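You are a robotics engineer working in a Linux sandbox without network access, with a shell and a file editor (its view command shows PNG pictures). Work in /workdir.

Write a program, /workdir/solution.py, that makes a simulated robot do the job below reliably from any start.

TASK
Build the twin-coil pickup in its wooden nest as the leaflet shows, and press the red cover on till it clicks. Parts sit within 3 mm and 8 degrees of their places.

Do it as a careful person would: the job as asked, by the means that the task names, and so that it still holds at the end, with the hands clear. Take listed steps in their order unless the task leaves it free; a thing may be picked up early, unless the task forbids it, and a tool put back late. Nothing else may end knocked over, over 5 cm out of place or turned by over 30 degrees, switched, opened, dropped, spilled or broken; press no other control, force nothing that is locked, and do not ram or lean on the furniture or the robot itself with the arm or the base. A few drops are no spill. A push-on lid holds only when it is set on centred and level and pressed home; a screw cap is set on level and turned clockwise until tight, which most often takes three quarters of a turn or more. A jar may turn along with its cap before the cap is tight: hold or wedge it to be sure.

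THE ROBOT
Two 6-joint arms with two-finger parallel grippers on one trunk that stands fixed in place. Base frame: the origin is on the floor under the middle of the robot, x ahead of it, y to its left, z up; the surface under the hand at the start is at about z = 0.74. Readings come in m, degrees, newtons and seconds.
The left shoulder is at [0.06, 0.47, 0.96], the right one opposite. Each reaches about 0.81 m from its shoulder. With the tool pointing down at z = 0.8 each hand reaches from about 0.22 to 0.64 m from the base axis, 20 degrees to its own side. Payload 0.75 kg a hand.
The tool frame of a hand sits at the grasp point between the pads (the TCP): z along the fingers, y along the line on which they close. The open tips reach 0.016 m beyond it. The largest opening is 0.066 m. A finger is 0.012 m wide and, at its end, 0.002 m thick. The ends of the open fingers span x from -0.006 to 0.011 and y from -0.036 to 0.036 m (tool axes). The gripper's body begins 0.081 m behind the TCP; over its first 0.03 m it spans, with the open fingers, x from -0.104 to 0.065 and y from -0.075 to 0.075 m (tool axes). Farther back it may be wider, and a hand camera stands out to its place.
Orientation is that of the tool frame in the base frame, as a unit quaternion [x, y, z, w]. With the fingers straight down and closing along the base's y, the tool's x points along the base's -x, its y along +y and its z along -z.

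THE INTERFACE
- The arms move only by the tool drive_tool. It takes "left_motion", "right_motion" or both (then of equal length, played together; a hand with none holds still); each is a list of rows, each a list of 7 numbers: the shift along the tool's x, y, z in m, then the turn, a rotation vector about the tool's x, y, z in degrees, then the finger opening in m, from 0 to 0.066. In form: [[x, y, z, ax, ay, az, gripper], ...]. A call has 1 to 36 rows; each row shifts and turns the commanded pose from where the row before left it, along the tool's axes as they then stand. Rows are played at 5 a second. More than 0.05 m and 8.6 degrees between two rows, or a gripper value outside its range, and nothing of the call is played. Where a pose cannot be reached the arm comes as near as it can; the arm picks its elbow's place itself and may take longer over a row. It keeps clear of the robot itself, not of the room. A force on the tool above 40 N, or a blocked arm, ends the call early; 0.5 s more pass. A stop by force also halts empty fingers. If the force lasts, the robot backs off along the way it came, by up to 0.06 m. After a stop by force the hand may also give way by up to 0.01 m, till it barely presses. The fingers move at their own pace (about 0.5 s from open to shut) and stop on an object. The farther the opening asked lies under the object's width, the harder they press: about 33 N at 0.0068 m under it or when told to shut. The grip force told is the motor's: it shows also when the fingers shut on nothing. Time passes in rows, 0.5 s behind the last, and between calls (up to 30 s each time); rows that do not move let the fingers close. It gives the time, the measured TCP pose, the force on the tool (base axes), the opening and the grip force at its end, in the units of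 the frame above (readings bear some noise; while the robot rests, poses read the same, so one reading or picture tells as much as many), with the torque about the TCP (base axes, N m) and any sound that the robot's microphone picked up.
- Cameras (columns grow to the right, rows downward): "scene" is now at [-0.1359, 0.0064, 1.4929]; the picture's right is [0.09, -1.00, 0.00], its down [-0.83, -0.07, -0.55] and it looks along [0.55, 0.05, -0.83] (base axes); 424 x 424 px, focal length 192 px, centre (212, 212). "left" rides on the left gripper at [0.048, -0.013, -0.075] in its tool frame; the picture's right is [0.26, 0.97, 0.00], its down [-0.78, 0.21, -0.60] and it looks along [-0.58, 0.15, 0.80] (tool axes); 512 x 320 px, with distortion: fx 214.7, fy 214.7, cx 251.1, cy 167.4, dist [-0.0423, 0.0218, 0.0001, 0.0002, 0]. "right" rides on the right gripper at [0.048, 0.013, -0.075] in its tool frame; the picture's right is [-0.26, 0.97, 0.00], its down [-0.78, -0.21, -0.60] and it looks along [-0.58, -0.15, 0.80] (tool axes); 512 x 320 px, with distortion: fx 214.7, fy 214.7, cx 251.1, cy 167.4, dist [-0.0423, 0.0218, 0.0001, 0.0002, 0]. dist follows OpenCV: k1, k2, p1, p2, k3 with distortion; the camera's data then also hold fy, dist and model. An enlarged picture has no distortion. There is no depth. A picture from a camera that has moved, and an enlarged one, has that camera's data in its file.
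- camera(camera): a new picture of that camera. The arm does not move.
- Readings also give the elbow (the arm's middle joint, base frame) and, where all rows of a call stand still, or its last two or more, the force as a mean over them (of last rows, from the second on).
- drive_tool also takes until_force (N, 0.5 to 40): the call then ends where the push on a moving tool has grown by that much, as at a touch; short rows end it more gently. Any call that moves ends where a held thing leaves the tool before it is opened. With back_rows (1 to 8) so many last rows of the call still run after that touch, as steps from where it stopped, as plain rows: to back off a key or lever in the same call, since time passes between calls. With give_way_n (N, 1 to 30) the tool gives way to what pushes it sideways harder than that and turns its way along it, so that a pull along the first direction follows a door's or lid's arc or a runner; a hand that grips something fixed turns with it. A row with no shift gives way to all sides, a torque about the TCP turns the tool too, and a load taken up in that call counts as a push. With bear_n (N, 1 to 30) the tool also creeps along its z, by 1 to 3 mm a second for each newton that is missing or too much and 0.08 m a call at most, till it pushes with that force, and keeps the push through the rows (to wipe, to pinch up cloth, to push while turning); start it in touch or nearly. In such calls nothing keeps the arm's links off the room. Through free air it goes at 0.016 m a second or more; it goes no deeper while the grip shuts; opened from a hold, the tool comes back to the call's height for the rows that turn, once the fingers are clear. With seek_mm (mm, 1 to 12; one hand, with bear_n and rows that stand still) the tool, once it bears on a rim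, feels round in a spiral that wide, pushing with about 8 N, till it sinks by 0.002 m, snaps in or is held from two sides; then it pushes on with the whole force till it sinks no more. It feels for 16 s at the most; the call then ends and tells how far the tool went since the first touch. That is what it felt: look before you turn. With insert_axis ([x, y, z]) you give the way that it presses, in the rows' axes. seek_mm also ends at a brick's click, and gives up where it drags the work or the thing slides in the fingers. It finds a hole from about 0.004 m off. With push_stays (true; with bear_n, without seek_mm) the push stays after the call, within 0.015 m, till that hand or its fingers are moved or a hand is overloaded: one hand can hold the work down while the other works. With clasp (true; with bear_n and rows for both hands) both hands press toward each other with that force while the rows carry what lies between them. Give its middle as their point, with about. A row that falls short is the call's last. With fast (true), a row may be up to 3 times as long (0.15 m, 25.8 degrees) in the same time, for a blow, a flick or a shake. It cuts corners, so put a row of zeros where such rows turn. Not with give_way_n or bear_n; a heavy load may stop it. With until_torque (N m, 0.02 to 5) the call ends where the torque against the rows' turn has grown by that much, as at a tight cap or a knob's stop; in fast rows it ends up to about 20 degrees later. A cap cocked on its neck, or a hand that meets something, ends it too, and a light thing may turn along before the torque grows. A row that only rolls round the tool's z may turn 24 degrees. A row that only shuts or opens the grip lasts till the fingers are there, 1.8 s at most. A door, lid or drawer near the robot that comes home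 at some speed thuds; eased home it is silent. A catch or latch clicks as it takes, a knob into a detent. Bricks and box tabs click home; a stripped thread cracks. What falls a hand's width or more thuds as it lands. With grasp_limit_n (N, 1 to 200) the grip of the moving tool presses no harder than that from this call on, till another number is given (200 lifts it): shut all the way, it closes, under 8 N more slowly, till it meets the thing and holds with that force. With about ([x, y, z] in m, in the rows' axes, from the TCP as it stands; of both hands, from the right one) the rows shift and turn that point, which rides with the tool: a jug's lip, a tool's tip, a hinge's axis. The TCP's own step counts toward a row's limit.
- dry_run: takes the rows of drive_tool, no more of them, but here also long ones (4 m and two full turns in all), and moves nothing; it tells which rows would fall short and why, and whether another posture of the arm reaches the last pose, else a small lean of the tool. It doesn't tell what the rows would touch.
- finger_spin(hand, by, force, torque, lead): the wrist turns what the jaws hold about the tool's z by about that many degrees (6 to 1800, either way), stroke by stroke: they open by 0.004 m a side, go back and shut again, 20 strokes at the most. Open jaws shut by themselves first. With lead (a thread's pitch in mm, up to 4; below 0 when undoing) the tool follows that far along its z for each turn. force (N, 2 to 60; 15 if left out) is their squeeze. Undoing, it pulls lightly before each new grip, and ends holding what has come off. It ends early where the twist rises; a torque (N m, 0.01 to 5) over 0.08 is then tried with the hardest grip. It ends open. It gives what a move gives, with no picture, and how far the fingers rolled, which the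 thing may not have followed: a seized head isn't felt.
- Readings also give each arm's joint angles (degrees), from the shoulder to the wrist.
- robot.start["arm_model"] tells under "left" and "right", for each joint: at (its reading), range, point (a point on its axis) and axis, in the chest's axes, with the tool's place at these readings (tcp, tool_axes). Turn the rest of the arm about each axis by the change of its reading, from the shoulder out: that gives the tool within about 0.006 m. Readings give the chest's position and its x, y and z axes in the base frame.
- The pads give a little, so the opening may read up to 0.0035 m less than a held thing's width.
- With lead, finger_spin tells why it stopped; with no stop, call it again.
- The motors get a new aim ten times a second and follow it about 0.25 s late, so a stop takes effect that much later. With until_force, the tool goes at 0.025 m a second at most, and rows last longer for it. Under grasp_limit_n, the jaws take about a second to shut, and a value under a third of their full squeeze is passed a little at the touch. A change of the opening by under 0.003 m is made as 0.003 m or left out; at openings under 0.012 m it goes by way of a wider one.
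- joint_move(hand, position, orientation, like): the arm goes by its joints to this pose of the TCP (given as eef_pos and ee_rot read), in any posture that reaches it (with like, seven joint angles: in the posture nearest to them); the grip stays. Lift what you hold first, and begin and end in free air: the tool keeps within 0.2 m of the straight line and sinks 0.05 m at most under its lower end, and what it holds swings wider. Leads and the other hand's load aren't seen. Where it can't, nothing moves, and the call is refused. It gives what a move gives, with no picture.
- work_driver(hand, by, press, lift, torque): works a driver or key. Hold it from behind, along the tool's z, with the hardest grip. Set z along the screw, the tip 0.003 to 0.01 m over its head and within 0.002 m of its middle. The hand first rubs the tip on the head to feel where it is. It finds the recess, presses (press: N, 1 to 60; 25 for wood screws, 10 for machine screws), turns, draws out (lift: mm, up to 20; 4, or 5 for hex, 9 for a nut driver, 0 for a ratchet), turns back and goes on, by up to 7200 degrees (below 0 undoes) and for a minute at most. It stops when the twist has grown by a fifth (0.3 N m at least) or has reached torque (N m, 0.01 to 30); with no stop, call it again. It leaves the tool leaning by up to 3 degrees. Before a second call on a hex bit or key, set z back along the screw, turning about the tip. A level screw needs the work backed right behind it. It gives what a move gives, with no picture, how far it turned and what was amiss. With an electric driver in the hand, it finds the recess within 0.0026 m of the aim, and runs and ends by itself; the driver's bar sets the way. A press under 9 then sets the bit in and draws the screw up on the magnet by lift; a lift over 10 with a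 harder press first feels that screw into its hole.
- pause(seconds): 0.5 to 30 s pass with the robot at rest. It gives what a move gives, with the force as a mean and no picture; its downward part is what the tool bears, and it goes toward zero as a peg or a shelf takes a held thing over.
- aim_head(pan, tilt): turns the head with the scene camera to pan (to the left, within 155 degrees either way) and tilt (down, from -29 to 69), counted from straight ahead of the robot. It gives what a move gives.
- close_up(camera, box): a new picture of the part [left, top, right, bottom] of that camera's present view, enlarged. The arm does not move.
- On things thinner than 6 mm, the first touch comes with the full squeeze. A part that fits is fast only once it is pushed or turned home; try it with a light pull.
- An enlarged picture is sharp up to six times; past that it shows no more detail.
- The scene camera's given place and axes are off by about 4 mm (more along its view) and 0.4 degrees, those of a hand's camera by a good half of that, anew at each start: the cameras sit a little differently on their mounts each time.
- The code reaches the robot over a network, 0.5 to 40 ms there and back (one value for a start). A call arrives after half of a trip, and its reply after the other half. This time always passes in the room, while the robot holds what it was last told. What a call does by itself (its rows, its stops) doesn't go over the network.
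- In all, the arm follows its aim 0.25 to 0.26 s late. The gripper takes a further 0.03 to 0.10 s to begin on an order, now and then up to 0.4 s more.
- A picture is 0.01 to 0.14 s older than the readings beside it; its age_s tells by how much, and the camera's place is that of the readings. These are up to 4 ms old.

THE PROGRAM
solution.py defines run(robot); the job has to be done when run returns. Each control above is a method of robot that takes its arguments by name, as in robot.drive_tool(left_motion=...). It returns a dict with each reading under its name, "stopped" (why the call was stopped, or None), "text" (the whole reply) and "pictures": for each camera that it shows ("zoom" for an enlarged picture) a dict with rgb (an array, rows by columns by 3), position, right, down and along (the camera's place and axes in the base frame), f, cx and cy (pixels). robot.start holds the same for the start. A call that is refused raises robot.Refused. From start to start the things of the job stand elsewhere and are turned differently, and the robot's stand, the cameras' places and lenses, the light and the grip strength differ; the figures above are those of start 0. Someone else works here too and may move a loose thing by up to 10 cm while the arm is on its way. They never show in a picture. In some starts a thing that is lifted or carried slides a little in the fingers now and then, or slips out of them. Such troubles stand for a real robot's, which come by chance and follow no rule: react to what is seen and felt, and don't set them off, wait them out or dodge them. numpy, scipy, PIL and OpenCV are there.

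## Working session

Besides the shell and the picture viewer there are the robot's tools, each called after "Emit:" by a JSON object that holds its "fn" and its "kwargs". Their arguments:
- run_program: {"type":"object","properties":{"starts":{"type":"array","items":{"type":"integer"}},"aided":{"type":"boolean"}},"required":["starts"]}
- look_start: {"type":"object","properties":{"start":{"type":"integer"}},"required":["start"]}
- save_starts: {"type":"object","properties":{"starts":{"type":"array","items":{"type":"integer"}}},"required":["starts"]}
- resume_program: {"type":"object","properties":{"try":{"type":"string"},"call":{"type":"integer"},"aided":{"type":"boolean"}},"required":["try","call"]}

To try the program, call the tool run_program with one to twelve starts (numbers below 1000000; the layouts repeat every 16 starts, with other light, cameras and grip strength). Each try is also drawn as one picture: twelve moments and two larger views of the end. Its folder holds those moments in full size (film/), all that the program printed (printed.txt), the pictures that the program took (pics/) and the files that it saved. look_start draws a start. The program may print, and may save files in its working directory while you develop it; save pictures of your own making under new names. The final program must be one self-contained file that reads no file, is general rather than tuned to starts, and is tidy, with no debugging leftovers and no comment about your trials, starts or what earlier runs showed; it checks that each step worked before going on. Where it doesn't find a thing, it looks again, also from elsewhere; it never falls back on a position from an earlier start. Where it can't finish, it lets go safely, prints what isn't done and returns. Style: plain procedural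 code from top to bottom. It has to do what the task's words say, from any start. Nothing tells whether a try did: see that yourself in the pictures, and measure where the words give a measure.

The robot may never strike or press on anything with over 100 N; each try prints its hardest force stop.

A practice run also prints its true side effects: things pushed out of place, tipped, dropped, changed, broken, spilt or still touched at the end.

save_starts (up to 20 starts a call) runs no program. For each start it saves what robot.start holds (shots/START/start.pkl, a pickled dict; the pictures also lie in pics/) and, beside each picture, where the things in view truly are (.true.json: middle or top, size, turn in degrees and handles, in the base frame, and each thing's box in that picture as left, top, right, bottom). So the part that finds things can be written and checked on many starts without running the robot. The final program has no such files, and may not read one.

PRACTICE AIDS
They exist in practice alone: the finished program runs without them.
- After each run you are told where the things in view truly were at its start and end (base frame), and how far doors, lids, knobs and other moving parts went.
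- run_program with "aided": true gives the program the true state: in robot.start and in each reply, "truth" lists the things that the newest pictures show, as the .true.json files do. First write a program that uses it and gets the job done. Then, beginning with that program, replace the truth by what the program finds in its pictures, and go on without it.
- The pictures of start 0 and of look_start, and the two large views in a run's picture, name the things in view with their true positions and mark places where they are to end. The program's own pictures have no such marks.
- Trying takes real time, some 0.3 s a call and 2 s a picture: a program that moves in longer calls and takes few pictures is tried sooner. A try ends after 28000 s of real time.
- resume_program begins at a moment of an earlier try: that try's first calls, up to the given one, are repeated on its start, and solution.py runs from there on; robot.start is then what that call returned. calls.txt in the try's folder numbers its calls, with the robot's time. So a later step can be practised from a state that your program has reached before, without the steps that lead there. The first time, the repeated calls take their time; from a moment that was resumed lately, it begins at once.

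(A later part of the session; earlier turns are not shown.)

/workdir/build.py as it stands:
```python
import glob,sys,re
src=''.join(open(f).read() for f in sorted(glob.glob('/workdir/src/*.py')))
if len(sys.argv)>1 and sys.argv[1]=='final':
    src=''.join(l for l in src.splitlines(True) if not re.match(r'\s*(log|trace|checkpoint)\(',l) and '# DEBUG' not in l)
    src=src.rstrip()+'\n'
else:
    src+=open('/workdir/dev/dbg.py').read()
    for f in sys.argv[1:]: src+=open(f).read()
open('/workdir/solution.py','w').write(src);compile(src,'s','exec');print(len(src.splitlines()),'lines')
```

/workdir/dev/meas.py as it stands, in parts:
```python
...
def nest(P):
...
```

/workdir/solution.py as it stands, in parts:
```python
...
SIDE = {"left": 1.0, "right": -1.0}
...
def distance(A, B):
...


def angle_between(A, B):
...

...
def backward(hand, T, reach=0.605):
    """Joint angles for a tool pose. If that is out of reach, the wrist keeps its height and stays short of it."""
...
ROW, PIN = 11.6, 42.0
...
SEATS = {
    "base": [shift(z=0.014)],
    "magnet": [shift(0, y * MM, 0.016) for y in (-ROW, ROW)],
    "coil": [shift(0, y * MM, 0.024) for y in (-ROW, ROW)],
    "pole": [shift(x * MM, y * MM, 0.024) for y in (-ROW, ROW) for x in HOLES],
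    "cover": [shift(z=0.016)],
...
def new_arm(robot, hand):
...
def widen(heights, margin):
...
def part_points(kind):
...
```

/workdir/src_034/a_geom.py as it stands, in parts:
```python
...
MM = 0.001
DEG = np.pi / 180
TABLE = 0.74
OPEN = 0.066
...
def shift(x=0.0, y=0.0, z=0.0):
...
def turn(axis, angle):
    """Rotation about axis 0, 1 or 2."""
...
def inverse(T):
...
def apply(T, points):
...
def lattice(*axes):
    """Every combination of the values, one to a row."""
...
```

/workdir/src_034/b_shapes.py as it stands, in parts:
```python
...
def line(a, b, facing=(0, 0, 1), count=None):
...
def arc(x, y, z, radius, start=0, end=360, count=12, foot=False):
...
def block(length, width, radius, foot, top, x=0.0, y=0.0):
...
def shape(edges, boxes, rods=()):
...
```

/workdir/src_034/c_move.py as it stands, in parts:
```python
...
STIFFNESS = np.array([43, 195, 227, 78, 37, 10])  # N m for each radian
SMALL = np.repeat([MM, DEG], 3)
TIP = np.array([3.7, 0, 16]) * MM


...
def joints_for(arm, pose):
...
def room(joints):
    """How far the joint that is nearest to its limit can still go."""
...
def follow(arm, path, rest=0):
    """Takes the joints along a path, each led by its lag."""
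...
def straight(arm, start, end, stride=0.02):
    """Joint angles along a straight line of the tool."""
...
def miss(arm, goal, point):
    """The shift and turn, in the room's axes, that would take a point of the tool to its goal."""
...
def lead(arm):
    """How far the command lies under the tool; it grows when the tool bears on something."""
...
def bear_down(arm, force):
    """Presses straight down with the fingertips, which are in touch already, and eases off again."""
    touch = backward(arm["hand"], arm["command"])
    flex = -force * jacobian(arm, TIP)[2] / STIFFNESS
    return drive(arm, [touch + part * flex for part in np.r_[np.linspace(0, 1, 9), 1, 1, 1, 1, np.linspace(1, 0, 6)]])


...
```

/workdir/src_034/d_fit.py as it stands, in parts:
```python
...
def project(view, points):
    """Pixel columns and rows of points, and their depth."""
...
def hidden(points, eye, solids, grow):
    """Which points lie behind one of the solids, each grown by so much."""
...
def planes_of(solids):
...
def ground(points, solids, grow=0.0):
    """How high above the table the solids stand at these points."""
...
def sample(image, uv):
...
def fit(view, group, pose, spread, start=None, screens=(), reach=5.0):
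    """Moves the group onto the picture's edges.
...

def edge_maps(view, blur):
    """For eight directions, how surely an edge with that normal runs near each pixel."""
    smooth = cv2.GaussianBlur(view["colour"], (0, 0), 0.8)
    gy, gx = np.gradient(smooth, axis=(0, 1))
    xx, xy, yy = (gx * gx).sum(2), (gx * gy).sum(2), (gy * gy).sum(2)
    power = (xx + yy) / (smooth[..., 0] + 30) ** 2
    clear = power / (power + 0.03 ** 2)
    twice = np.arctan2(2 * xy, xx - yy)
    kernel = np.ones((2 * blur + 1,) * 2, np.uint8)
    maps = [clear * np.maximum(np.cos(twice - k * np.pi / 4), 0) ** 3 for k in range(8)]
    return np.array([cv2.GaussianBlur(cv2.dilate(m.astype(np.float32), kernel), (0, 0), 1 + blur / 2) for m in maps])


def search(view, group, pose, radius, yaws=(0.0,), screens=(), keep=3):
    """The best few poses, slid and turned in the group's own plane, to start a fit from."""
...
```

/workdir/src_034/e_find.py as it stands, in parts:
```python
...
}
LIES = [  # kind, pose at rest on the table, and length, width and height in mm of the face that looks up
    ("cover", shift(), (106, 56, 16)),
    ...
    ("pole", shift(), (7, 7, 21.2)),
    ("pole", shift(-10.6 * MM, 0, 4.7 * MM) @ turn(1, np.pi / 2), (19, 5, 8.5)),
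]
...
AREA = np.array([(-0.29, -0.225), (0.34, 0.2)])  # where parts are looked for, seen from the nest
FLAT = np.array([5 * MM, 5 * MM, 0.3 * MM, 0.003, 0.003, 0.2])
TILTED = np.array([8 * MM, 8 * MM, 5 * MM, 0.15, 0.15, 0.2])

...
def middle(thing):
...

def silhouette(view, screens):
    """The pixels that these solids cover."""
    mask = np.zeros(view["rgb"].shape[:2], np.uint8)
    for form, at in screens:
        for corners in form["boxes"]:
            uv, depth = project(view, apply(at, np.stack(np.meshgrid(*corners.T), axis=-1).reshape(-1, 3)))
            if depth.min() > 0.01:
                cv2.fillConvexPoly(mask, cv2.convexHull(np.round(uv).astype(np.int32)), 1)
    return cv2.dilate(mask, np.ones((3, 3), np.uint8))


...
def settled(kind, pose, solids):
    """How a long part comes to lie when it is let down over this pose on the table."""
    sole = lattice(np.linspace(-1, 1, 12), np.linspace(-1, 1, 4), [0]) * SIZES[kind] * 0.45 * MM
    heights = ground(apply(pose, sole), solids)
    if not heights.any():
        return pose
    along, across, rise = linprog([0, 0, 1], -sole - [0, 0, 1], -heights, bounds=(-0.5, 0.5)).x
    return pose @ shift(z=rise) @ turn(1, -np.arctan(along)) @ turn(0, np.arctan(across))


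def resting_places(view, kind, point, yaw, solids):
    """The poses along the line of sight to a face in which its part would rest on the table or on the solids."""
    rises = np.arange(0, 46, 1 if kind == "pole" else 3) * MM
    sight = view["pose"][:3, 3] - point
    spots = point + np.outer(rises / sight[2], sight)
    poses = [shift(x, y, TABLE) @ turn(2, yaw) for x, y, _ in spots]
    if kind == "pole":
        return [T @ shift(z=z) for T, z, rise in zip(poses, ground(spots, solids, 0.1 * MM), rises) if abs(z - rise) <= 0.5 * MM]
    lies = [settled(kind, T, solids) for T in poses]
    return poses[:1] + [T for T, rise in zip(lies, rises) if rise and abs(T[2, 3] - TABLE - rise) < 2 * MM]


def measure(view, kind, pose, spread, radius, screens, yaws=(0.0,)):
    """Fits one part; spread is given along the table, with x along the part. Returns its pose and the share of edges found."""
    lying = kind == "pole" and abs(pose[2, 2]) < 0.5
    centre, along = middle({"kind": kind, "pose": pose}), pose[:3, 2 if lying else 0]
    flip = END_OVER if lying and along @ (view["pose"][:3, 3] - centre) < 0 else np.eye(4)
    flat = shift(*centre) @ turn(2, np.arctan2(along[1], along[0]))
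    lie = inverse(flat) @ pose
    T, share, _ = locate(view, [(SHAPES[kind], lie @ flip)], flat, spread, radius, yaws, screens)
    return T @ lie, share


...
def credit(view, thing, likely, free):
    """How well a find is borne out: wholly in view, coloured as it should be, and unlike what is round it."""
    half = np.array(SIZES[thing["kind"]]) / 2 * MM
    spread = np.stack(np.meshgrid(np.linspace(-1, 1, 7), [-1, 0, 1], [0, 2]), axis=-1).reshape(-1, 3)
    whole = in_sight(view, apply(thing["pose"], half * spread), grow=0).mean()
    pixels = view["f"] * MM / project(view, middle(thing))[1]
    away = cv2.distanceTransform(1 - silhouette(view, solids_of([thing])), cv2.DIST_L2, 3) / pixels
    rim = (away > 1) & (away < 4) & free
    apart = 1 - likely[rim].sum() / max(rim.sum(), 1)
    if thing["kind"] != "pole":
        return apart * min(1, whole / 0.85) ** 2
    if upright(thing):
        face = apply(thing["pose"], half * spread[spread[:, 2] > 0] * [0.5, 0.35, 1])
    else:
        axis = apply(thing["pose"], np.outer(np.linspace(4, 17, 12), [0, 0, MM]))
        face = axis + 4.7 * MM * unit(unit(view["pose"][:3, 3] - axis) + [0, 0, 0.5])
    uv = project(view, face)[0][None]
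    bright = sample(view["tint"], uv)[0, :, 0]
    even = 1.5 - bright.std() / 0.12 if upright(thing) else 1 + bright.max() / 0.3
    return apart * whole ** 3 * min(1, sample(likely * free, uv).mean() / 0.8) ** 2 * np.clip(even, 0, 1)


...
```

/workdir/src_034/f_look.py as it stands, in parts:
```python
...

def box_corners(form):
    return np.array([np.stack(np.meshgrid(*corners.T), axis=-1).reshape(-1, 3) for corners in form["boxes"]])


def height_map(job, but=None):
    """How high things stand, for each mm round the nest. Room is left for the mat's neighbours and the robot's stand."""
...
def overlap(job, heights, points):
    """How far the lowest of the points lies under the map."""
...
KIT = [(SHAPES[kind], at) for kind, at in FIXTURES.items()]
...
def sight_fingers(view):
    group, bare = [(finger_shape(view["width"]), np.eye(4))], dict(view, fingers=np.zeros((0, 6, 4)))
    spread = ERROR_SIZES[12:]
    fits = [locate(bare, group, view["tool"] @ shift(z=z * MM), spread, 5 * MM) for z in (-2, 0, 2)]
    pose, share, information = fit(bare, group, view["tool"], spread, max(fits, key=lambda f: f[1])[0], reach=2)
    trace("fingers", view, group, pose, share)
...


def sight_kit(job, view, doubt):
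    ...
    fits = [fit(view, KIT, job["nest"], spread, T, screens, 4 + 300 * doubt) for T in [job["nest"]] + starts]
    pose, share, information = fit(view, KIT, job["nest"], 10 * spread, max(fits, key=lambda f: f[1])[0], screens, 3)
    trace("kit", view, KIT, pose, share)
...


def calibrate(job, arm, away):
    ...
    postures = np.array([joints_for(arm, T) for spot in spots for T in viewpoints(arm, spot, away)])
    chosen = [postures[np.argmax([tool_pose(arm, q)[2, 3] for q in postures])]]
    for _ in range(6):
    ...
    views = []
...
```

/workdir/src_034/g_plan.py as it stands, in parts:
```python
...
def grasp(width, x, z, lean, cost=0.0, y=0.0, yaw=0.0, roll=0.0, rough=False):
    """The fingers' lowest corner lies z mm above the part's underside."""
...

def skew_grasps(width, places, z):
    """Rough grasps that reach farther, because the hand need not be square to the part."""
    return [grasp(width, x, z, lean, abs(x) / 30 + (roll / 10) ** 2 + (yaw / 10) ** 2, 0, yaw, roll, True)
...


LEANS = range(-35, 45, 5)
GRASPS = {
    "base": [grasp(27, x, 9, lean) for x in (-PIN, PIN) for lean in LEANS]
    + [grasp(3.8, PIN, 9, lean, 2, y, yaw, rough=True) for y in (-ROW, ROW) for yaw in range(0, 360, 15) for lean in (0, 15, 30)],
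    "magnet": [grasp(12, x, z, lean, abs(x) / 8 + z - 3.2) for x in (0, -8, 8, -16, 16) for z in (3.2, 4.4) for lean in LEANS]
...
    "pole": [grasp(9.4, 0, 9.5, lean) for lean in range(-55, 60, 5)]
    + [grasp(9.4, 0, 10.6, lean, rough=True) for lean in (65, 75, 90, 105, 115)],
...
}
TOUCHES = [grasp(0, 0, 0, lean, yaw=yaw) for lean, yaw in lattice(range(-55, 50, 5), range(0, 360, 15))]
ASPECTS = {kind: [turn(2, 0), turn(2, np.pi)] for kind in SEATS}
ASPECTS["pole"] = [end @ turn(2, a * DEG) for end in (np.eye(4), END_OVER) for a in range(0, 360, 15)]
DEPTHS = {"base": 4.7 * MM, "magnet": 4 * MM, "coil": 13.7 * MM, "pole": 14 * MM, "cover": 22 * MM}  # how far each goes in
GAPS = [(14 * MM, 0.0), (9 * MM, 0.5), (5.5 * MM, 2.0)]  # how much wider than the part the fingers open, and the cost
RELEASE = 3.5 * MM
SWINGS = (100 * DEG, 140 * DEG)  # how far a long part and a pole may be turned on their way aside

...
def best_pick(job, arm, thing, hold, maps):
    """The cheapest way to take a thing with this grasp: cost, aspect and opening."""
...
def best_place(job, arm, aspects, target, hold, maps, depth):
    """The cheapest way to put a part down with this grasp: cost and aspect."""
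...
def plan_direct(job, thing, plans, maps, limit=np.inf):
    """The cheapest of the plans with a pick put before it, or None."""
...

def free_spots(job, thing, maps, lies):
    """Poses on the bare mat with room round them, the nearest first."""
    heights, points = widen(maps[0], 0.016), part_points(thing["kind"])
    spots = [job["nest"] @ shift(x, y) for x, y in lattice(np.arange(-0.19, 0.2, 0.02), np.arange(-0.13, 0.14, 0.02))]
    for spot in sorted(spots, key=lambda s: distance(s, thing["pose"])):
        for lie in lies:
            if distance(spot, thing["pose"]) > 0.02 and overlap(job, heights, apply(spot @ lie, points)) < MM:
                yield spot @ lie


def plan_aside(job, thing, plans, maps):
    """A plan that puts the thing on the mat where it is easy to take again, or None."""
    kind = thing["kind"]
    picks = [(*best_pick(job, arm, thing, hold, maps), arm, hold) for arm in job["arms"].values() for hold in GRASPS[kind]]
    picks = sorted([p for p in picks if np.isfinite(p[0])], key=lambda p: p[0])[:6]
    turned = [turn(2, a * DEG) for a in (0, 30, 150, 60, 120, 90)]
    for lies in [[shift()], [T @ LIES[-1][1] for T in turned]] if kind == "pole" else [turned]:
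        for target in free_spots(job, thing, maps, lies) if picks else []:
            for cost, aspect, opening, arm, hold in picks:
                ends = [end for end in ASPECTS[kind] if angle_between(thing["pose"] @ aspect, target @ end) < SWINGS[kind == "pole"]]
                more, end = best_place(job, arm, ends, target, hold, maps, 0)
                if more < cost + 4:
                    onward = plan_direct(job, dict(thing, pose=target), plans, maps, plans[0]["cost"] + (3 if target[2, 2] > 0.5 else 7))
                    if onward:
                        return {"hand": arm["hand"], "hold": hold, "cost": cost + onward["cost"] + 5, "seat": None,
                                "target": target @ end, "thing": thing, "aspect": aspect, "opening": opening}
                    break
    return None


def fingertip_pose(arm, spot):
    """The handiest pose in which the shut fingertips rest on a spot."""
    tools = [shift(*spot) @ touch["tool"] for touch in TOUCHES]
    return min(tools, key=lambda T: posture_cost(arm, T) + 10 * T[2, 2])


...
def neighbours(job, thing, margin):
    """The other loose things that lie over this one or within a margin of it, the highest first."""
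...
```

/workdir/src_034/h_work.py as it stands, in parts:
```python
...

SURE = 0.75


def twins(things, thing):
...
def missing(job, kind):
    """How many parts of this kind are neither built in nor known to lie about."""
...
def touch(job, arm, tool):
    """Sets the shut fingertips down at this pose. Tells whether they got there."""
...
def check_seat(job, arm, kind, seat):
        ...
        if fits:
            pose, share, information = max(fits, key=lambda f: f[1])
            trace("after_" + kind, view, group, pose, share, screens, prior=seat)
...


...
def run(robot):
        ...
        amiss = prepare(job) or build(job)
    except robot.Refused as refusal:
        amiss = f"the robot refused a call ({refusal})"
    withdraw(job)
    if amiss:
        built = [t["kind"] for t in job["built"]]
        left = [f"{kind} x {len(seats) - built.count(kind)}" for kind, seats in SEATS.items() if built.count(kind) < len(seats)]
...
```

View /tmp/leaf.png

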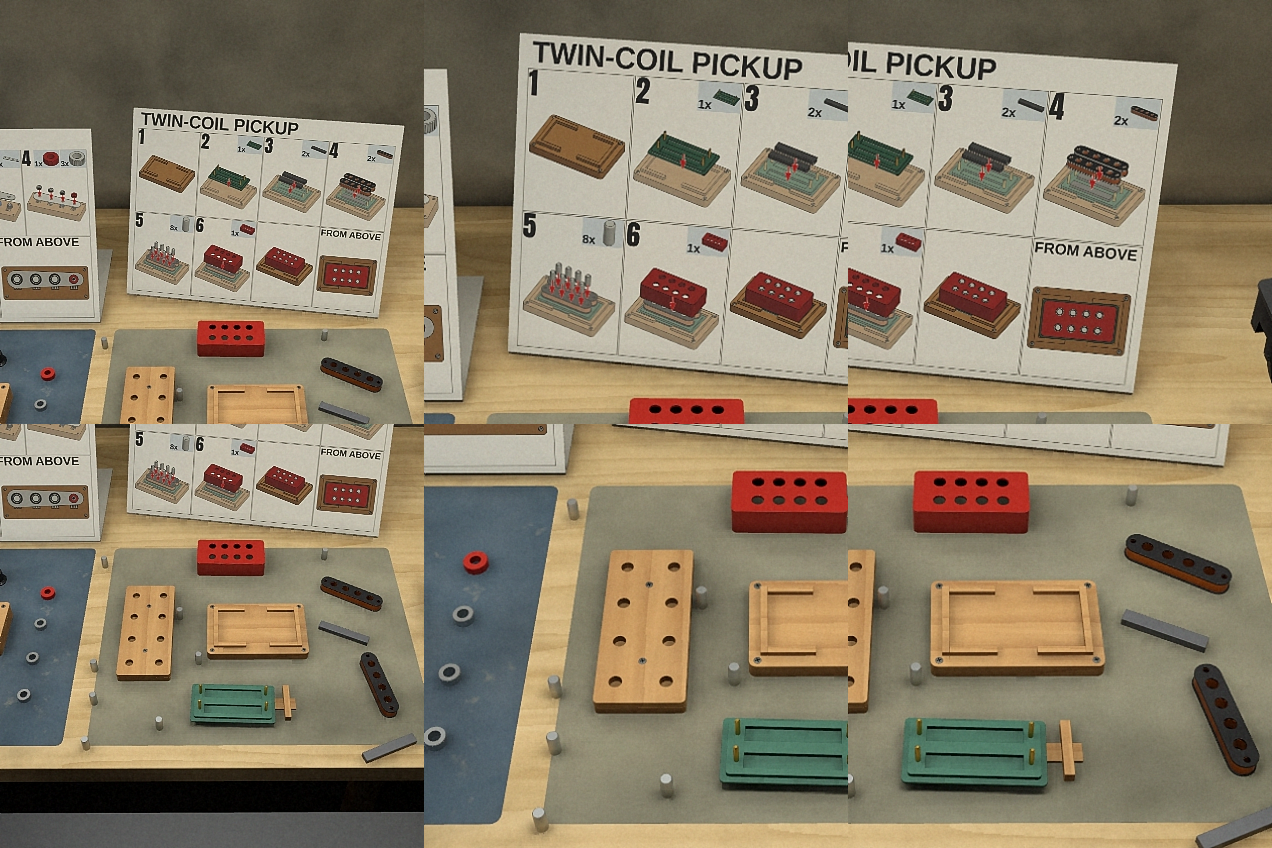

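```bash
cd /workdir; python3 build.py final; (python3 -m pyflakes solution.py || python3 -m flake8 --version || which ruff black) 2>&1 | head; awk 'length>120{print FNR": "$0}' solution.py; grep -n "options\|\"share\"\|\"score\"\|firmness" solution.py | cut -c1-120
```

```text
1622 lines
python3.13: No module named pyflakes
python3.13: No module named flake8
which: no ruff in (/usr/local/sbin:/usr/local/bin:/usr/sbin:/usr/bin:/sbin:/bin)
which: no black in (/usr/local/sbin:/usr/local/bin:/usr/sbin:/usr/bin:/sbin:/bin)
168:     return {"edges": np.vstack(edges), "boxes": np.reshape(boxes, (-1, 2, 3)) * MM, "rods": np.reshape(rods, (-1, 5)) * MM}
214:     "cover": shape([block(104, 51.9, 5.5, 0.5, 28)] + [arc(x, y, 28, 5.55, count=16) for x in HOLES for y in (-ROW, ROW)],
217: SIZES = {"base": (108, 56, 6), "magnet": (72, 12, 8), "coil": (96, 22, 14), "pole": (9.4, 9.4, 21.2), "cover": (104, 52, 28)}
235:         edges += [line((8.7, y + s * 1.55, 16), (14.55, y + s * 15.0, -14), back), line((8.7, y, 16), (-1.3, y, 16), inner, 6),
236:                   line((8.7, y, 16), (14.55, y + s * 2.85, -14), back), line((-1.3, y, 16), (-11.8, y + s * 2.85, -14), inner)]
246:         solids.append([(0.45, 0, 1, 31), (0, 0, -1, -70), (1, 0, 0, -30), (-1, 0, 0, -25), (0, -s, 0, y + 8), (0, s, 0, -y - 26)])
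265:     arm = {"robot": robot, "hand": hand, "opening": OPEN, "held": None, "errors": np.zeros(18), "heard": "", "failed": []}
315:         for left in range(1 + int(max(np.linalg.norm(whole[:3]) / 0.048, np.linalg.norm(whole[3:]) / (8.3 * DEG))), 0, -1):
384:         wanted = gain * np.clip(miss(arm, goal, point), -3 * SMALL, 3 * SMALL) * [1, 1, 0, 0, 0, 1] - [0, 0, drops[-1], 0, 0, 0]
483:     edges = edges[~hidden(apply(pose, edges[:, :3]), eye, planes_of(screens), np.array([1.5, 1.5, 0, 1.5, 1.5, 0]) * MM - 0.15 * MM)]
587:     fits = [fit(view, group, pose, spread, start, screens) for start in [pose] + search(view, group, pose, radius, yaws, screens)]
663:     top, known = [sample(m.astype(np.float32), uv) * (uv > 0).all(axis=2) * (uv < m.shape[::-1]).all(axis=2) for m in (likely * free, free)]
671:         score = cv2.filter2D(top, -1, inner) / np.maximum(cv2.filter2D(known, -1, inner), 0.7) - cv2.filter2D(top, -1, rim)
700:         return [T @ shift(z=z) for T, z, rise in zip(poses, ground(spots, solids, 0.1 * MM), rises) if abs(z - rise) <= 0.5 * MM]
706:     """Fits one part; spread is given along the table, with x along the part. Returns its pose and the share of edges found."""
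793:     """How high things stand, for each mm round the nest. Room is left for the mat's neighbours and the robot's stand."""
807:     return cv2.dilate(heights, cv2.getStructuringElement(cv2.MORPH_ELLIPSE if size < 12 else cv2.MORPH_RECT, (size, size)))
820:     points = [lattice([-30, 30], np.linspace(-75, 75, 15), [-81]), lattice([42, 66], np.linspace(-35, 35, 7), [-72, -97])]
821:     points += [lattice([x], np.linspace(-21, 21, 6), [z]) for x, z in [(-112, -116), (-103, -94), (-93, -99), (-82, -104)]]
844:     lifts = ndimage.maximum_filter1d([max(0, overlap(job, heights, apply(T, body)) + margin) for T in poses], 3, output=float)
848:     return follow(arm, straight(arm, poses[0], raised[0], 0.015) + across + straight(arm, raised[-1], goal, 0.01), rest=1)
939:     return [T for T in poses if room(joints_for(arm, T)) > 4 * DEG and (T @ arm["mount"])[2, 3] > point[2] + 0.87 * away]
958:         nest, share, _ = max([fit(view, KIT, T, [0.01, 0.01, 1e-4, 1e-4, 1e-4, 0.05]) for T in starts], key=lambda f: f[1])
970:     return {"seen": inverse(pose) @ view["pose"], "weight": np.linalg.cholesky(np.linalg.inv(doubt)).T, "joints": joints}
1000:     starts = [T for z in levels for T in search(view, KIT, job["nest"] @ shift(z=z * doubt), 1.3 * doubt, np.array([-2, 0, 2]) * doubt)]
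1050:     + [grasp(3.8, PIN, 9, lean, 2, y, yaw, rough=True) for y in (-ROW, ROW) for yaw in range(0, 360, 15) for lean in (0, 15, 30)],
1051:     "magnet": [grasp(12, x, z, lean, abs(x) / 8 + z - 3.2) for x in (0, -8, 8, -16, 16) for z in (3.2, 4.4) for lean in LEANS]
1053:     "coil": [grasp(21.9, x, 8.5, lean, abs(x) / 7) for x in (0, -8, 8, -16, 16) for lean in LEANS] + skew_grasps(21.9, (-20, 0, 20), 2),
1056:     "cover": [grasp(51.9, x, 9, lean, abs(x) / 15) for x in (0, -12, 12, -24, 24) for lean in LEANS] + skew_grasps(51.9, (-10, 0, 10), 3),
1061: DEPTHS = {"base": 4.7 * MM, "magnet": 4 * MM, "coil": 13.7 * MM, "pole": 14 * MM, "cover": 22 * MM}  # how far each goes in
1132:                 plans.append({"hand": hand, "hold": hold, "cost": cost, "seat": seat, "target": job["nest"] @ seat @ aspect})
1161:     picks = [(*best_pick(job, arm, thing, hold, maps), arm, hold) for arm in job["arms"].values() for hold in GRASPS[kind]]
1167:                 ends = [end for end in ASPECTS[kind] if angle_between(thing["pose"] @ aspect, target @ end) < SWINGS[kind == "pole"]]
1170:                     onward = plan_direct(job, dict(thing, pose=target), plans, maps, plans[0]["cost"] + (3 if target[2, 2] > 0.5 else 7))
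1221:         riders = [t for t in neighbours(job, thing, MM) if middle(t)[2] > middle(thing)[2] + 5 * MM and t["kind"] == "pole"]
1280:         if missing(job, thing["kind"]) > 0 and not twins(job["things"], thing) and hidden(middle(thing)[None], eye, screens, 0)[0]:
1301:     for x, y in [(0.17, -0.12), (0.03, -0.12), (-0.13, -0.12), (0, 0), (0.22, 0.05), (0.08, 0.12), (-0.1, 0.12), (-0.17, 0)]:
1341:     if short >= 2.5 * MM or not -min(4.5 * MM, 0.7 * hold["width"]) < arm["width"] - hold["width"] < (3 + 3 * hold["rough"]) * MM:
1346:     arm["held"] = {"kind": plan["thing"]["kind"], "pose": pose, "width": arm["width"], "from": goal @ inverse(hold["tool"])}
1415: ENTERED = {"base": 2.6, "magnet": 3.5, "coil": 9.5, "pole": 10.0, "cover": 9.0}  # mm above its seat from where a part is in
1611:     job = {"robot": robot, "arms": {hand: new_arm(robot, hand) for hand in SIDE}, "things": [], "mirages": [], "built": []}
1619:         left = [f"{kind} x {len(seats) - built.count(kind)}" for kind, seats in SEATS.items() if built.count(kind) < len(seats)]
309:def drive(arm, commands, **options):
321:        reply = arm["robot"].drive_tool(**{arm["hand"] + "_motion": rows[k:k + 36]}, **options)
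376:def lower(arm, goal, point, firmness=11 * MM):
380:        if len(drops) > 1 and heights[-3] - heights[-1] < 0.25 * sum(drops[-2:]) and lead(arm) > firmness:
413:def set_fingers(arm, opening, **options):
415:    return drive(arm, [backward(arm["hand"], arm["command"])], **options)
761:                    thing = {"kind": kind, "pose": pose, "share": share, "score": score}
1218:    options = []
1226:        options.append((thing, maps, plans, plan, riders))
1227:    for thing, maps, plans, plan, riders in options:
1236:    drags = (plan_drag(job, thing, maps) for thing, maps, *_ in options if kind != "pole")
```

```bash
cd /workdir && cat > /tmp/ed.py <<'E'
def edit(name, pairs):
    p='/workdir/src/'+name;s=open(p).read()
    for a,b in pairs:
        assert s.count(a)==1,(name,s.count(a),a)
        s=s.replace(a,b)
    open(p,'w').write(s)
E
python3 - <<'E'
exec(open('/tmp/ed.py').read())
edit('b_shapes.py',[
('''    return {"edges": np.vstack(edges), "boxes": np.reshape(boxes, (-1, 2, 3)) * MM, "rods": np.reshape(rods, (-1, 5)) * MM}''',
'''    return {"edges": np.vstack(edges), "boxes": np.reshape(boxes, (-1, 2, 3)) * MM,
            "rods": np.reshape(rods, (-1, 5)) * MM}'''),
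('''    "cover": shape([block(104, 51.9, 5.5, 0.5, 28)] + [arc(''','''    "cover": shape([block(104, 51.9, 5.5, 0.5, 28)]
                   + [arc('''),
('''"pole": (9.4, 9.4, 21.2), "cover": (104, 52, 28)}''','''"pole": (9.4, 9.4, 21.2),
         "cover": (104, 52, 28)}'''),
('''-14), back), line((8.7, y, 16), (-1.3, y, 16), inner, 6),''','''-14), back),
                  line((8.7, y, 16), (-1.3, y, 16), inner, 6),'''),
('''-14), back), line((-1.3, y, 16), (-11.8''','''-14), back),
                  line((-1.3, y, 16), (-11.8'''),
('''(-1, 0, 0, -25), (0, -s, 0, y + 8)''','''(-1, 0, 0, -25),
                       (0, -s, 0, y + 8)'''),
])
edit('c_move.py',[
('''    arm = {"robot": robot, "hand": hand, "opening": OPEN, "held": None, "errors": np.zeros(18), "heard": "", "failed": []}''',
'''    arm = {"robot": robot, "hand": hand, "opening": OPEN, "held": None, "errors": np.zeros(18),
           "heard": "", "failed": []}'''),
('''def drive(arm, commands, **options):''','''def drive(arm, commands):'''),
('''rows[k:k + 36]}, **options)''','''rows[k:k + 36]})'''),
('''        for left in range(1 + int(max(np.linalg.norm(whole[:3]) / 0.048, np.linalg.norm(whole[3:]) / (8.3 * DEG))), 0, -1):''',
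'''        count = 1 + int(max(np.linalg.norm(whole[:3]) / 0.048, np.linalg.norm(whole[3:]) / (8.3 * DEG)))
        for left in range(count, 0, -1):'''),
('''def lower(arm, goal, point, firmness=11 * MM):''','''def lower(arm, goal, point):'''),
('''lead(arm) > firmness:''','''lead(arm) > 11 * MM:'''),
('''        wanted = gain * np.clip(miss(arm, goal, point), -3 * SMALL, 3 * SMALL) * [1, 1, 0, 0, 0, 1] - [0, 0, drops[-1], 0, 0, 0]
''','''        wanted = gain * np.clip(miss(arm, goal, point), -3 * SMALL, 3 * SMALL) * [1, 1, 0, 0, 0, 1]
        wanted[2] = -drops[-1]
'''),
('''def set_fingers(arm, opening, **options):''','''def set_fingers(arm, opening):'''),
('''arm["command"])], **options)''','''arm["command"])])'''),
('''SMALL = np.repeat([MM, DEG], 3)
TIP = np.array([3.7, 0, 16]) * MM
''','''SMALL = np.repeat([MM, DEG], 3)  # the units in which shifts and turns are compared
TIP = np.array([3.7, 0, 16]) * MM  # the point between the fingertips
'''),
])
edit('d_fit.py',[
('''    edges = edges[~hidden(apply(pose, edges[:, :3]), eye, planes_of(screens), np.array([1.5, 1.5, 0, 1.5, 1.5, 0]) * MM - 0.15 * MM)]''',
'''    edges = edges[~hidden(apply(pose, edges[:, :3]), eye, planes_of(screens), np.tile([1.35, 1.35, -0.15], 2) * MM)]'''),
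('''    fits = [fit(view, group, pose, spread, start, screens) for start in [pose] + search(view, group, pose, radius, yaws, screens)]
    return max(fits, key=lambda f: f[1])''','''    starts = [pose] + search(view, group, pose, radius, yaws, screens)
    return best_fit([fit(view, group, pose, spread, start, screens) for start in starts])'''),
('''def edge_maps(view, blur):''','''def best_fit(fits):
    return max(fits, key=lambda f: f[1])


def edge_maps(view, blur):'''),
])
edit('e_find.py',[
('''    top, known = [sample(m.astype(np.float32), uv) * (uv > 0).all(axis=2) * (uv < m.shape[::-1]).all(axis=2) for m in (likely * free, free)]''',
'''    shown = ((uv > 0) & (uv < free.shape[::-1])).all(axis=2)
    top, known = [sample(m.astype(np.float32), uv) * shown for m in (likely * free, free)]'''),
('''        score = cv2.filter2D(top, -1, inner) / np.maximum(cv2.filter2D(known, -1, inner), 0.7) - cv2.filter2D(top, -1, rim)
        scores.append(cv2.GaussianBlur(score, (0, 0), width / 14 / cell))''',
'''        filled = cv2.filter2D(top, -1, inner) / np.maximum(cv2.filter2D(known, -1, inner), 0.7)
        scores.append(cv2.GaussianBlur(filled - cv2.filter2D(top, -1, rim), (0, 0), width / 14 / cell))'''),
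('''        return [T @ shift(z=z) for T, z, rise in zip(poses, ground(spots, solids, 0.1 * MM), rises) if abs(z - rise) <= 0.5 * MM]''',
'''        levels = ground(spots, solids, 0.1 * MM)
        return [T @ shift(z=z) for T, z, lift in zip(poses, levels, lifts) if abs(z - lift) <= 0.5 * MM]'''),
('''    rises = np.arange(0, 46,''','''    lifts = np.arange(0, 46,'''),
('''np.outer(rises / sight[2], sight)''','''np.outer(lifts / sight[2], sight)'''),
('''[T for T, rise in zip(lies, rises) if rise and abs(T[2, 3] - TABLE - rise) < 2 * MM]''','''[T for T, lift in zip(lies, lifts) if lift and abs(T[2, 3] - TABLE - lift) < 2 * MM]'''),
('''    along, across, rise = linprog(''','''    along, across, lift = linprog('''),
('''pose @ shift(z=rise) @ turn(1, -np''','''pose @ shift(z=lift) @ turn(1, -np'''),
('''    """Fits one part; spread is given along the table, with x along the part. Returns its pose and the share of edges found."""''',
'''    """Fits one part and returns its pose and the share of edges found. Spread is level, with x along the part."""'''),
('''{"kind": kind, "pose": pose, "share": share, "score": score}''','''{"kind": kind, "pose": pose}'''),
('''        for corners in form["boxes"]:
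            uv, depth = project(view, apply(at, np.stack(np.meshgrid(*corners.T), axis=-1).reshape(-1, 3)))''',
'''        for corners in apply(at, box_corners(form)):
            uv, depth = project(view, corners)'''),
('''def silhouette(view, screens):''','''def box_corners(form):
    return np.array([lattice(*box.T) for box in form["boxes"]])


def silhouette(view, screens):'''),
('''    spread = np.stack(np.meshgrid(np.linspace(-1, 1, 7), [-1, 0, 1], [0, 2]), axis=-1).reshape(-1, 3)''','''    spread = lattice(np.linspace(-1, 1, 7), [-1, 0, 1], [0, 2])'''),
])
edit('f_look.py',[
('''def box_corners(form):
    return np.array([np.stack(np.meshgrid(*corners.T), axis=-1).reshape(-1, 3) for corners in form["boxes"]])


''',''),
('''for each mm round the nest. Room is left for the mat's neighbours and the robot's stand."""''','''for each mm round the nest, with room for the mat's neighbours and the robot."""'''),
('''    return cv2.dilate(heights, cv2.getStructuringElement(cv2.MORPH_ELLIPSE if size < 12 else cv2.MORPH_RECT, (size, size)))''',
'''    kernel = cv2.getStructuringElement(cv2.MORPH_ELLIPSE if size < 12 else cv2.MORPH_RECT, (size, size))
    return cv2.dilate(heights, kernel)'''),
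('''    points = [lattice([-30, 30], np.linspace(-75, 75, 15), [-81]), lattice([42, 66], np.linspace(-35, 35, 7), [-72, -97])]
    points += [lattice([x], np.linspace(-21, 21, 6), [z]) for x, z in [(-112, -116), (-103, -94), (-93, -99), (-82, -104)]]
''','''    points = [lattice([-30, 30], np.linspace(-75, 75, 15), [-81]),
              lattice([42, 66], np.linspace(-35, 35, 7), [-72, -97])]
    for x, z in [(-112, -116), (-103, -94), (-93, -99), (-82, -104)]:
        points.append(lattice([x], np.linspace(-21, 21, 6), [z]))
'''),
('''    lifts = ndimage.maximum_filter1d([max(0, overlap(job, heights, apply(T, body)) + margin) for T in poses], 3, output=float)
''','''    needs = [max(0, overlap(job, heights, apply(T, body)) + margin) for T in poses]
    lifts = ndimage.maximum_filter1d(needs, 3, output=float)
'''),
('''    return follow(arm, straight(arm, poses[0], raised[0], 0.015) + across + straight(arm, raised[-1], goal, 0.01), rest=1)''',
'''    up, down = straight(arm, poses[0], raised[0], 0.015), straight(arm, raised[-1], goal, 0.01)
    return follow(arm, up + across + down, rest=1)'''),
('''    return [T for T in poses if room(joints_for(arm, T)) > 4 * DEG and (T @ arm["mount"])[2, 3] > point[2] + 0.87 * away]''',
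'''    steep = [T for T in poses if (T @ arm["mount"])[2, 3] > point[2] + 0.87 * away]
    return [T for T in steep if room(joints_for(arm, T)) > 4 * DEG]'''),
('''max([fit(view, KIT, T, [0.01, 0.01, 1e-4, 1e-4, 1e-4, 0.05]) for T in starts], key=lambda f: f[1])''','''best_fit([fit(view, KIT, T, [0.01, 0.01, 1e-4, 1e-4, 1e-4, 0.05]) for T in starts])'''),
('''    return {"seen": inverse(pose) @ view["pose"], "weight": np.linalg.cholesky(np.linalg.inv(doubt)).T, "joints": joints}''',
'''    weight = np.linalg.cholesky(np.linalg.inv(doubt)).T
    return {"seen": inverse(pose) @ view["pose"], "weight": weight, "joints": joints}'''),
('''    starts = [T for z in levels for T in search(view, KIT, job["nest"] @ shift(z=z * doubt), 1.3 * doubt, np.array([-2, 0, 2]) * doubt)]''',
'''    yaws = np.array([-2, 0, 2]) * doubt
    starts = [T for z in levels for T in search(view, KIT, job["nest"] @ shift(z=z * doubt), 1.3 * doubt, yaws)]'''),
('''spread, max(fits, key=lambda f: f[1])[0], reach=2)''','''spread, best_fit(fits)[0], reach=2)'''),
('''10 * spread, max(fits, key=lambda f: f[1])[0], screens, 3)''','''10 * spread, best_fit(fits)[0], screens, 3)'''),
('''    chosen = [postures[np.argmax(''','''    if len(postures) < 7:
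        return False
    chosen = [postures[np.argmax('''),
])
E
```

```text
(no output)
```

```bash
cd /workdir && python3 - <<'E'
exec(open('/tmp/ed.py').read())
s=open('src/g_plan.py').read()
old_table=s[s.index('def skew_grasps('):s.index('TOUCHES =')]
old_aside=s[s.index('def plan_aside('):s.index('def fingertip_pose(')]
edit('g_plan.py',[
(old_table,'''def skew_grasps(width, places, z):
    """Rough grasps that reach farther, because the hand need not be square to the part."""
    return [grasp(width, x, z, lean, abs(x) / 30 + (roll / 10) ** 2 + (yaw / 10) ** 2, 0, yaw, roll, True)
            for x, lean, yaw, roll in lattice(places, [-52, -35, 20, 35, 43], [-13, 0, 13], [-12, -6, 0, 6, 12])]


LEANS = range(-35, 45, 5)
GRASPS = {  # the base is held by its pins
    "base": [grasp(27, x, 9, lean) for x in (-PIN, PIN) for lean in LEANS]
    + [grasp(3.8, PIN, 9, lean, 2, y, yaw, rough=True)
       for y in (-ROW, ROW) for yaw in range(0, 360, 15) for lean in (0, 15, 30)],
    "magnet": [grasp(12, x, z, lean, abs(x) / 8 + z - 3.2)
               for x in (0, -8, 8, -16, 16) for z in (3.2, 4.4) for lean in LEANS]
    + skew_grasps(12, (-20, 0, 20), 1.5),
    "coil": [grasp(21.9, x, 8.5, lean, abs(x) / 7) for x in (0, -8, 8, -16, 16) for lean in LEANS]
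    + skew_grasps(21.9, (-20, 0, 20), 2),
    "pole": [grasp(9.4, 0, 9.5, lean) for lean in range(-55, 60, 5)]
    + [grasp(9.4, 0, 10.6, lean, rough=True) for lean in (65, 75, 90, 105, 115)],
    "cover": [grasp(51.9, x, 9, lean, abs(x) / 15) for x in (0, -12, 12, -24, 24) for lean in LEANS]
    + skew_grasps(51.9, (-10, 0, 10), 3),
}
'''),
('''DEPTHS = {"base": 4.7 * MM, "magnet": 4 * MM, "coil": 13.7 * MM, "pole": 14 * MM, "cover": 22 * MM}  # how far each goes in
''','''DEPTHS = {"base": 0.0047, "magnet": 0.004, "coil": 0.0137, "pole": 0.014, "cover": 0.022}  # how far each goes in
'''),
('''ASPECTS = {kind: [turn(2, 0), turn(2, np.pi)] for kind in SEATS}
''','''ASPECTS = {kind: [turn(2, 0), turn(2, np.pi)] for kind in SEATS}  # the turns that leave a part looking the same
'''),
('''                plans.append({"hand": hand, "hold": hold, "cost": cost, "seat": seat, "target": job["nest"] @ seat @ aspect})''',
'''                plans.append({"hand": hand, "hold": hold, "cost": cost, "seat": seat,
                              "target": job["nest"] @ seat @ aspect})'''),
(old_aside,'''def plan_aside(job, thing, plans, maps):
    """A plan that puts the thing on the mat where it is easy to take again, or None."""
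    kind = thing["kind"]
    picks = [(*best_pick(job, arm, thing, hold, maps), arm, hold)
             for arm in job["arms"].values() for hold in GRASPS[kind]]
    picks = sorted([p for p in picks if np.isfinite(p[0])], key=lambda p: p[0])[:6]
    if not picks or not plans:
        return None
    for target in free_spots(job, thing, maps):
        for cost, aspect, opening, arm, hold in picks:
            ends = [T for T in ASPECTS[kind] if angle_between(thing["pose"] @ aspect, target @ T) < SWINGS[kind]]
            more, end = best_place(job, arm, ends, target, hold, maps, 0)
            if more < cost + 4:
                limit = plans[0]["cost"] + (3 if target[2, 2] > 0.5 else 7)
                onward = plan_direct(job, dict(thing, pose=target), plans, maps, limit)
                if onward:
                    return {"hand": arm["hand"], "hold": hold, "cost": cost + onward["cost"] + 5, "seat": None,
                            "target": target @ end, "thing": thing, "aspect": aspect, "opening": opening}
                break
    return None


'''),
('''def free_spots(job, thing, maps, lies):
    """Poses on the bare mat with room round them, the nearest first."""
    heights, points = widen(maps[0], 0.016), part_points(thing["kind"])
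    spots = [job["nest"] @ shift(x, y) for x, y in lattice(np.arange(-0.19, 0.2, 0.02), np.arange(-0.13, 0.14, 0.02))]
    for spot in sorted(spots, key=lambda s: distance(s, thing["pose"])):
        for lie in lies:
            if distance(spot, thing["pose"]) > 0.02 and overlap(job, heights, apply(spot @ lie, points)) < MM:
                yield spot @ lie
''','''def free_spots(job, thing, maps):
    """Poses on the bare mat with room round them: upright before lying, and the nearest first."""
    heights, points = widen(maps[0], 0.016), part_points(thing["kind"])
    spots = [job["nest"] @ shift(x, y) for x, y in lattice(np.arange(-0.19, 0.2, 0.02), np.arange(-0.13, 0.14, 0.02))]
    spots = sorted([T for T in spots if distance(T, thing["pose"]) > 0.02], key=lambda T: distance(T, thing["pose"]))
    poses = [T @ turn(2, a * DEG) for T in spots for a in (0, 30, 150, 60, 120, 90)]
    if thing["kind"] == "pole":
        poses = spots + [T @ POLE_LYING for T in poses]
    return [T for T in poses if overlap(job, heights, apply(T, points)) < MM]
'''),
('''SWINGS = (100 * DEG, 140 * DEG)  # how far a long part and a pole may be turned on their way aside''',
'''SWINGS = {kind: (140 if kind == "pole" else 100) * DEG for kind in SEATS}  # how far each may turn on its way aside'''),
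('''RELEASE = 3.5 * MM
''','''RELEASE = 3.5 * MM  # how much wider than the part the fingers open in the nest
'''),
('''        riders = [t for t in neighbours(job, thing, MM) if middle(t)[2] > middle(thing)[2] + 5 * MM and t["kind"] == "pole"]''',
'''        riders = [t for t in neighbours(job, thing, MM)
                  if t["kind"] == "pole" and middle(t)[2] > middle(thing)[2] + 5 * MM]'''),
])
edit('e_find.py',[
('''LIES = [  #''','''POLE_LYING = shift(-10.6 * MM, 0, 4.7 * MM) @ turn(1, np.pi / 2)
LIES = [  #'''),
('''("pole", shift(-10.6 * MM, 0, 4.7 * MM) @ turn(1, np.pi / 2), (19''','''("pole", POLE_LYING, (19'''),
('''0.003, 0.003, 0.2])
TILTED = np.array([8 * MM, 8 * MM, 5 * MM, 0.15, 0.15, 0.2])''','''0.003, 0.003, 0.2])  # how far a fit may move a part that lies flat
TILTED = np.array([8 * MM, 8 * MM, 5 * MM, 0.15, 0.15, 0.2])  # and one that may lean on something'''),
])
edit('h_work.py',[
('''        if missing(job, thing["kind"]) > 0 and not twins(job["things"], thing) and hidden(middle(thing)[None], eye, screens, 0)[0]:''',
'''        unseen = hidden(middle(thing)[None], eye, screens, 0)[0]
        if unseen and missing(job, thing["kind"]) > 0 and not twins(job["things"], thing):'''),
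('''    for x, y in [(0.17, -0.12), (0.03, -0.12), (-0.13, -0.12), (0, 0), (0.22, 0.05), (0.08, 0.12), (-0.1, 0.12), (-0.17, 0)]:
        spots.append(apply(job["nest"], (x, y, 0)))
    for spot in spots:
''','''    for spot in spots + [apply(job["nest"], (x, y, 0)) for x, y in ROUNDS]:
'''),
('''SURE = 0.75
''','''SURE = 0.75
ROUNDS = [(0.17, -0.12), (0.03, -0.12), (-0.13, -0.12), (0, 0), (0.22, 0.05), (0.08, 0.12), (-0.1, 0.12), (-0.17, 0)]
'''),
('''    if short >= 2.5 * MM or not -min(4.5 * MM, 0.7 * hold["width"]) < arm["width"] - hold["width"] < (3 + 3 * hold["rough"]) * MM:''',
'''    least, most = max(hold["width"] - 4.5 * MM, 0.3 * hold["width"]), hold["width"] + (6 if hold["rough"] else 3) * MM
    if short >= 2.5 * MM or not least < arm["width"] < most:'''),
('''"width": arm["width"], "from": goal''','''"width": arm["width"],
                   "from": goal'''),
('''ENTERED = {"base": 2.6, "magnet": 3.5, "coil": 9.5, "pole": 10.0, "cover": 9.0}  # mm above its seat from where a part is in
SEATED = {"base": 2.0, "magnet": 2.0, "coil": 2.0, "pole": 4.0, "cover": 0.6}  # and from where it is home
ON_RIM = 2.6  # mm above its seat from where the cover rides on the base's rim
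''','''ENTERED = {"base": 2.6, "magnet": 3.5, "coil": 9.5, "pole": 10, "cover": 9}  # a part is in when fewer mm above its seat
SEATED = {"base": 2, "magnet": 2, "coil": 2, "pole": 4, "cover": 0.6}  # and it is home when fewer than these
ON_RIM = 2.6  # a cover that stands more mm above its seat rides on the base's rim
'''),
('''pose, share, information = max(fits, key=lambda f: f[1])''','''pose, share, information = best_fit(fits)'''),
('''    job = {"robot": robot, "arms": {hand: new_arm(robot, hand) for hand in SIDE}, "things": [], "mirages": [], "built": []}''',
'''    arms = {hand: new_arm(robot, hand) for hand in SIDE}
    job = {"robot": robot, "arms": arms, "things": [], "mirages": [], "built": []}'''),
('''        left = [f"{kind} x {len(seats) - built.count(kind)}" for kind, seats in SEATS.items() if built.count(kind) < len(seats)]
''','''        counts = {kind: len(seats) - built.count(kind) for kind, seats in SEATS.items()}
        left = [f"{count} x {kind}" for kind, count in counts.items() if count]
'''),
])
E
cat > dev/lint.py <<'E'
import ast,re,builtins
src=open('/workdir/solution.py').read();t=ast.parse(src)
for i,l in enumerate(src.splitlines(),1):
    if len(l)>120: print('long',i,len(l))
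    if l.rstrip()!=l: print('trail',i)
top=[n.name for n in t.body if isinstance(n,ast.FunctionDef)]+[x.id for n in t.body if isinstance(n,ast.Assign) for g in n.targets for x in ast.walk(g) if isinstance(x,ast.Name)]+[a.asname or a.name for n in t.body if isinstance(n,(ast.Import,ast.ImportFrom)) for a in n.names]
loads={n.id for n in ast.walk(t) if isinstance(n,ast.Name) and isinstance(n.ctx,ast.Load)}
print('unused top',[n for n in top if n not in loads])
for f in t.body:
    if isinstance(f,ast.FunctionDef):
        st={n.id for n in ast.walk(f) if isinstance(n,ast.Name) and isinstance(n.ctx,ast.Store)}|{a.arg for a in ast.walk(f) if isinstance(a,ast.arg)}
        ld={n.id for n in ast.walk(f) if isinstance(n,ast.Name) and isinstance(n.ctx,ast.Load)}
        if st-ld-{'_'}: print('unused',f.name,st-ld-{'_'})
        if ld-st-set(top)-set(dir(builtins)): print('UNDEFINED',f.name,ld-st-set(top)-set(dir(builtins)))
        if st&set(top): print('shadow',f.name,st&set(top))
print([m.start() for m in re.finditer(r'\n\n\n\n',src)], [src[m.end():m.end()+90][-25:] for m in re.finditer(r'[^\n]\n\n?# -----',src)])
E
python3 build.py final; python3 dev/lint.py
```

```text
1661 lines
unused top ['run']
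shadow bear_down {'touch'}
shadow fingertip_pose {'touch'}
unused check_seat {'share'}
UNDEFINED run {'refusal'}
[27024] ['ng shapes to pictures\n# A']
```

```bash
cd /workdir && python3 - <<'E'
exec(open('/tmp/ed.py').read())
edit('c_move.py',[('    touch = backward(','    resting = backward('),
('''    return drive(arm, [touch + part * flex for part in np.r_[np.linspace(0, 1, 9), 1, 1, 1, 1, np.linspace(1, 0, 6)]])''',
'''    return drive(arm, [resting + part * flex for part in np.r_[np.linspace(0, 1, 9), 1, 1, 1, 1, np.linspace(1, 0, 6)]])''')])
edit('g_plan.py',[('@ touch["tool"] for touch in TOUCHES]','@ hold["tool"] for hold in TOUCHES]')])
edit('h_work.py',[('pose, share, information = best_fit(fits)','pose, _, information = best_fit(fits)\n            share = _  # DEBUG'),
('''    except robot.Refused as refusal:
        amiss = f"the robot refused a call ({refusal})"
''','''    except robot.Refused as refusal:
        amiss = f"the robot refused a call ({refusal})"
    except (ValueError, cv2.error) as error:
        amiss = f"a measurement could not be worked out ({error})"
''')])
import glob
for f in sorted(glob.glob('src/*.py')):
    s=open(f).read().strip('\n')+'\n'
    open(f,'w').write(s if 'a_geom' in f else '\n\n'+s)
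E
python3 build.py; for g in "0 1 2 3 4 5 6 7" "8 9 10 11 12 13 14 15"; do OMP_NUM_THREADS=1 python3 dev/plansim.py $g > "/tmp/pu_${g// /_}.txt" 2>&1 & done; wait; diff <(cat /tmp/pt_*.txt | sort -n | cut -d' ' -f1,3-) <(cat /tmp/pu_*.txt | sort -n| cut -d' ' -f1,3-) && echo same plans; python3 build.py final; python3 dev/lint.py; grep -nE "log\(|trace\(|DEBUG|Spy|open\(|truth|print\(" solution.py; grep -niE "#.*(start|trial|run)|\"\"\".*(trial| run)" solution.py
```

```text
1739 lines
same plans
1663 lines
unused top ['run']
UNDEFINED run {'refusal', 'error'}
[] []
632:    r, g, b = np.moveaxis(np.log(rgb + 4), -1, 0)
1661:        print(f"Not done, because {amiss}. Still to fit: {', '.join(left)}.")
1663:        print("The pickup is built and its cover is pressed home.")
559:    """For eight directions, how surely an edge with that normal runs near each pixel."""
```

```bash
cd /workdir && cp -r src src_035 && cp solution.py final_035.py
```

```text
(no output)
```

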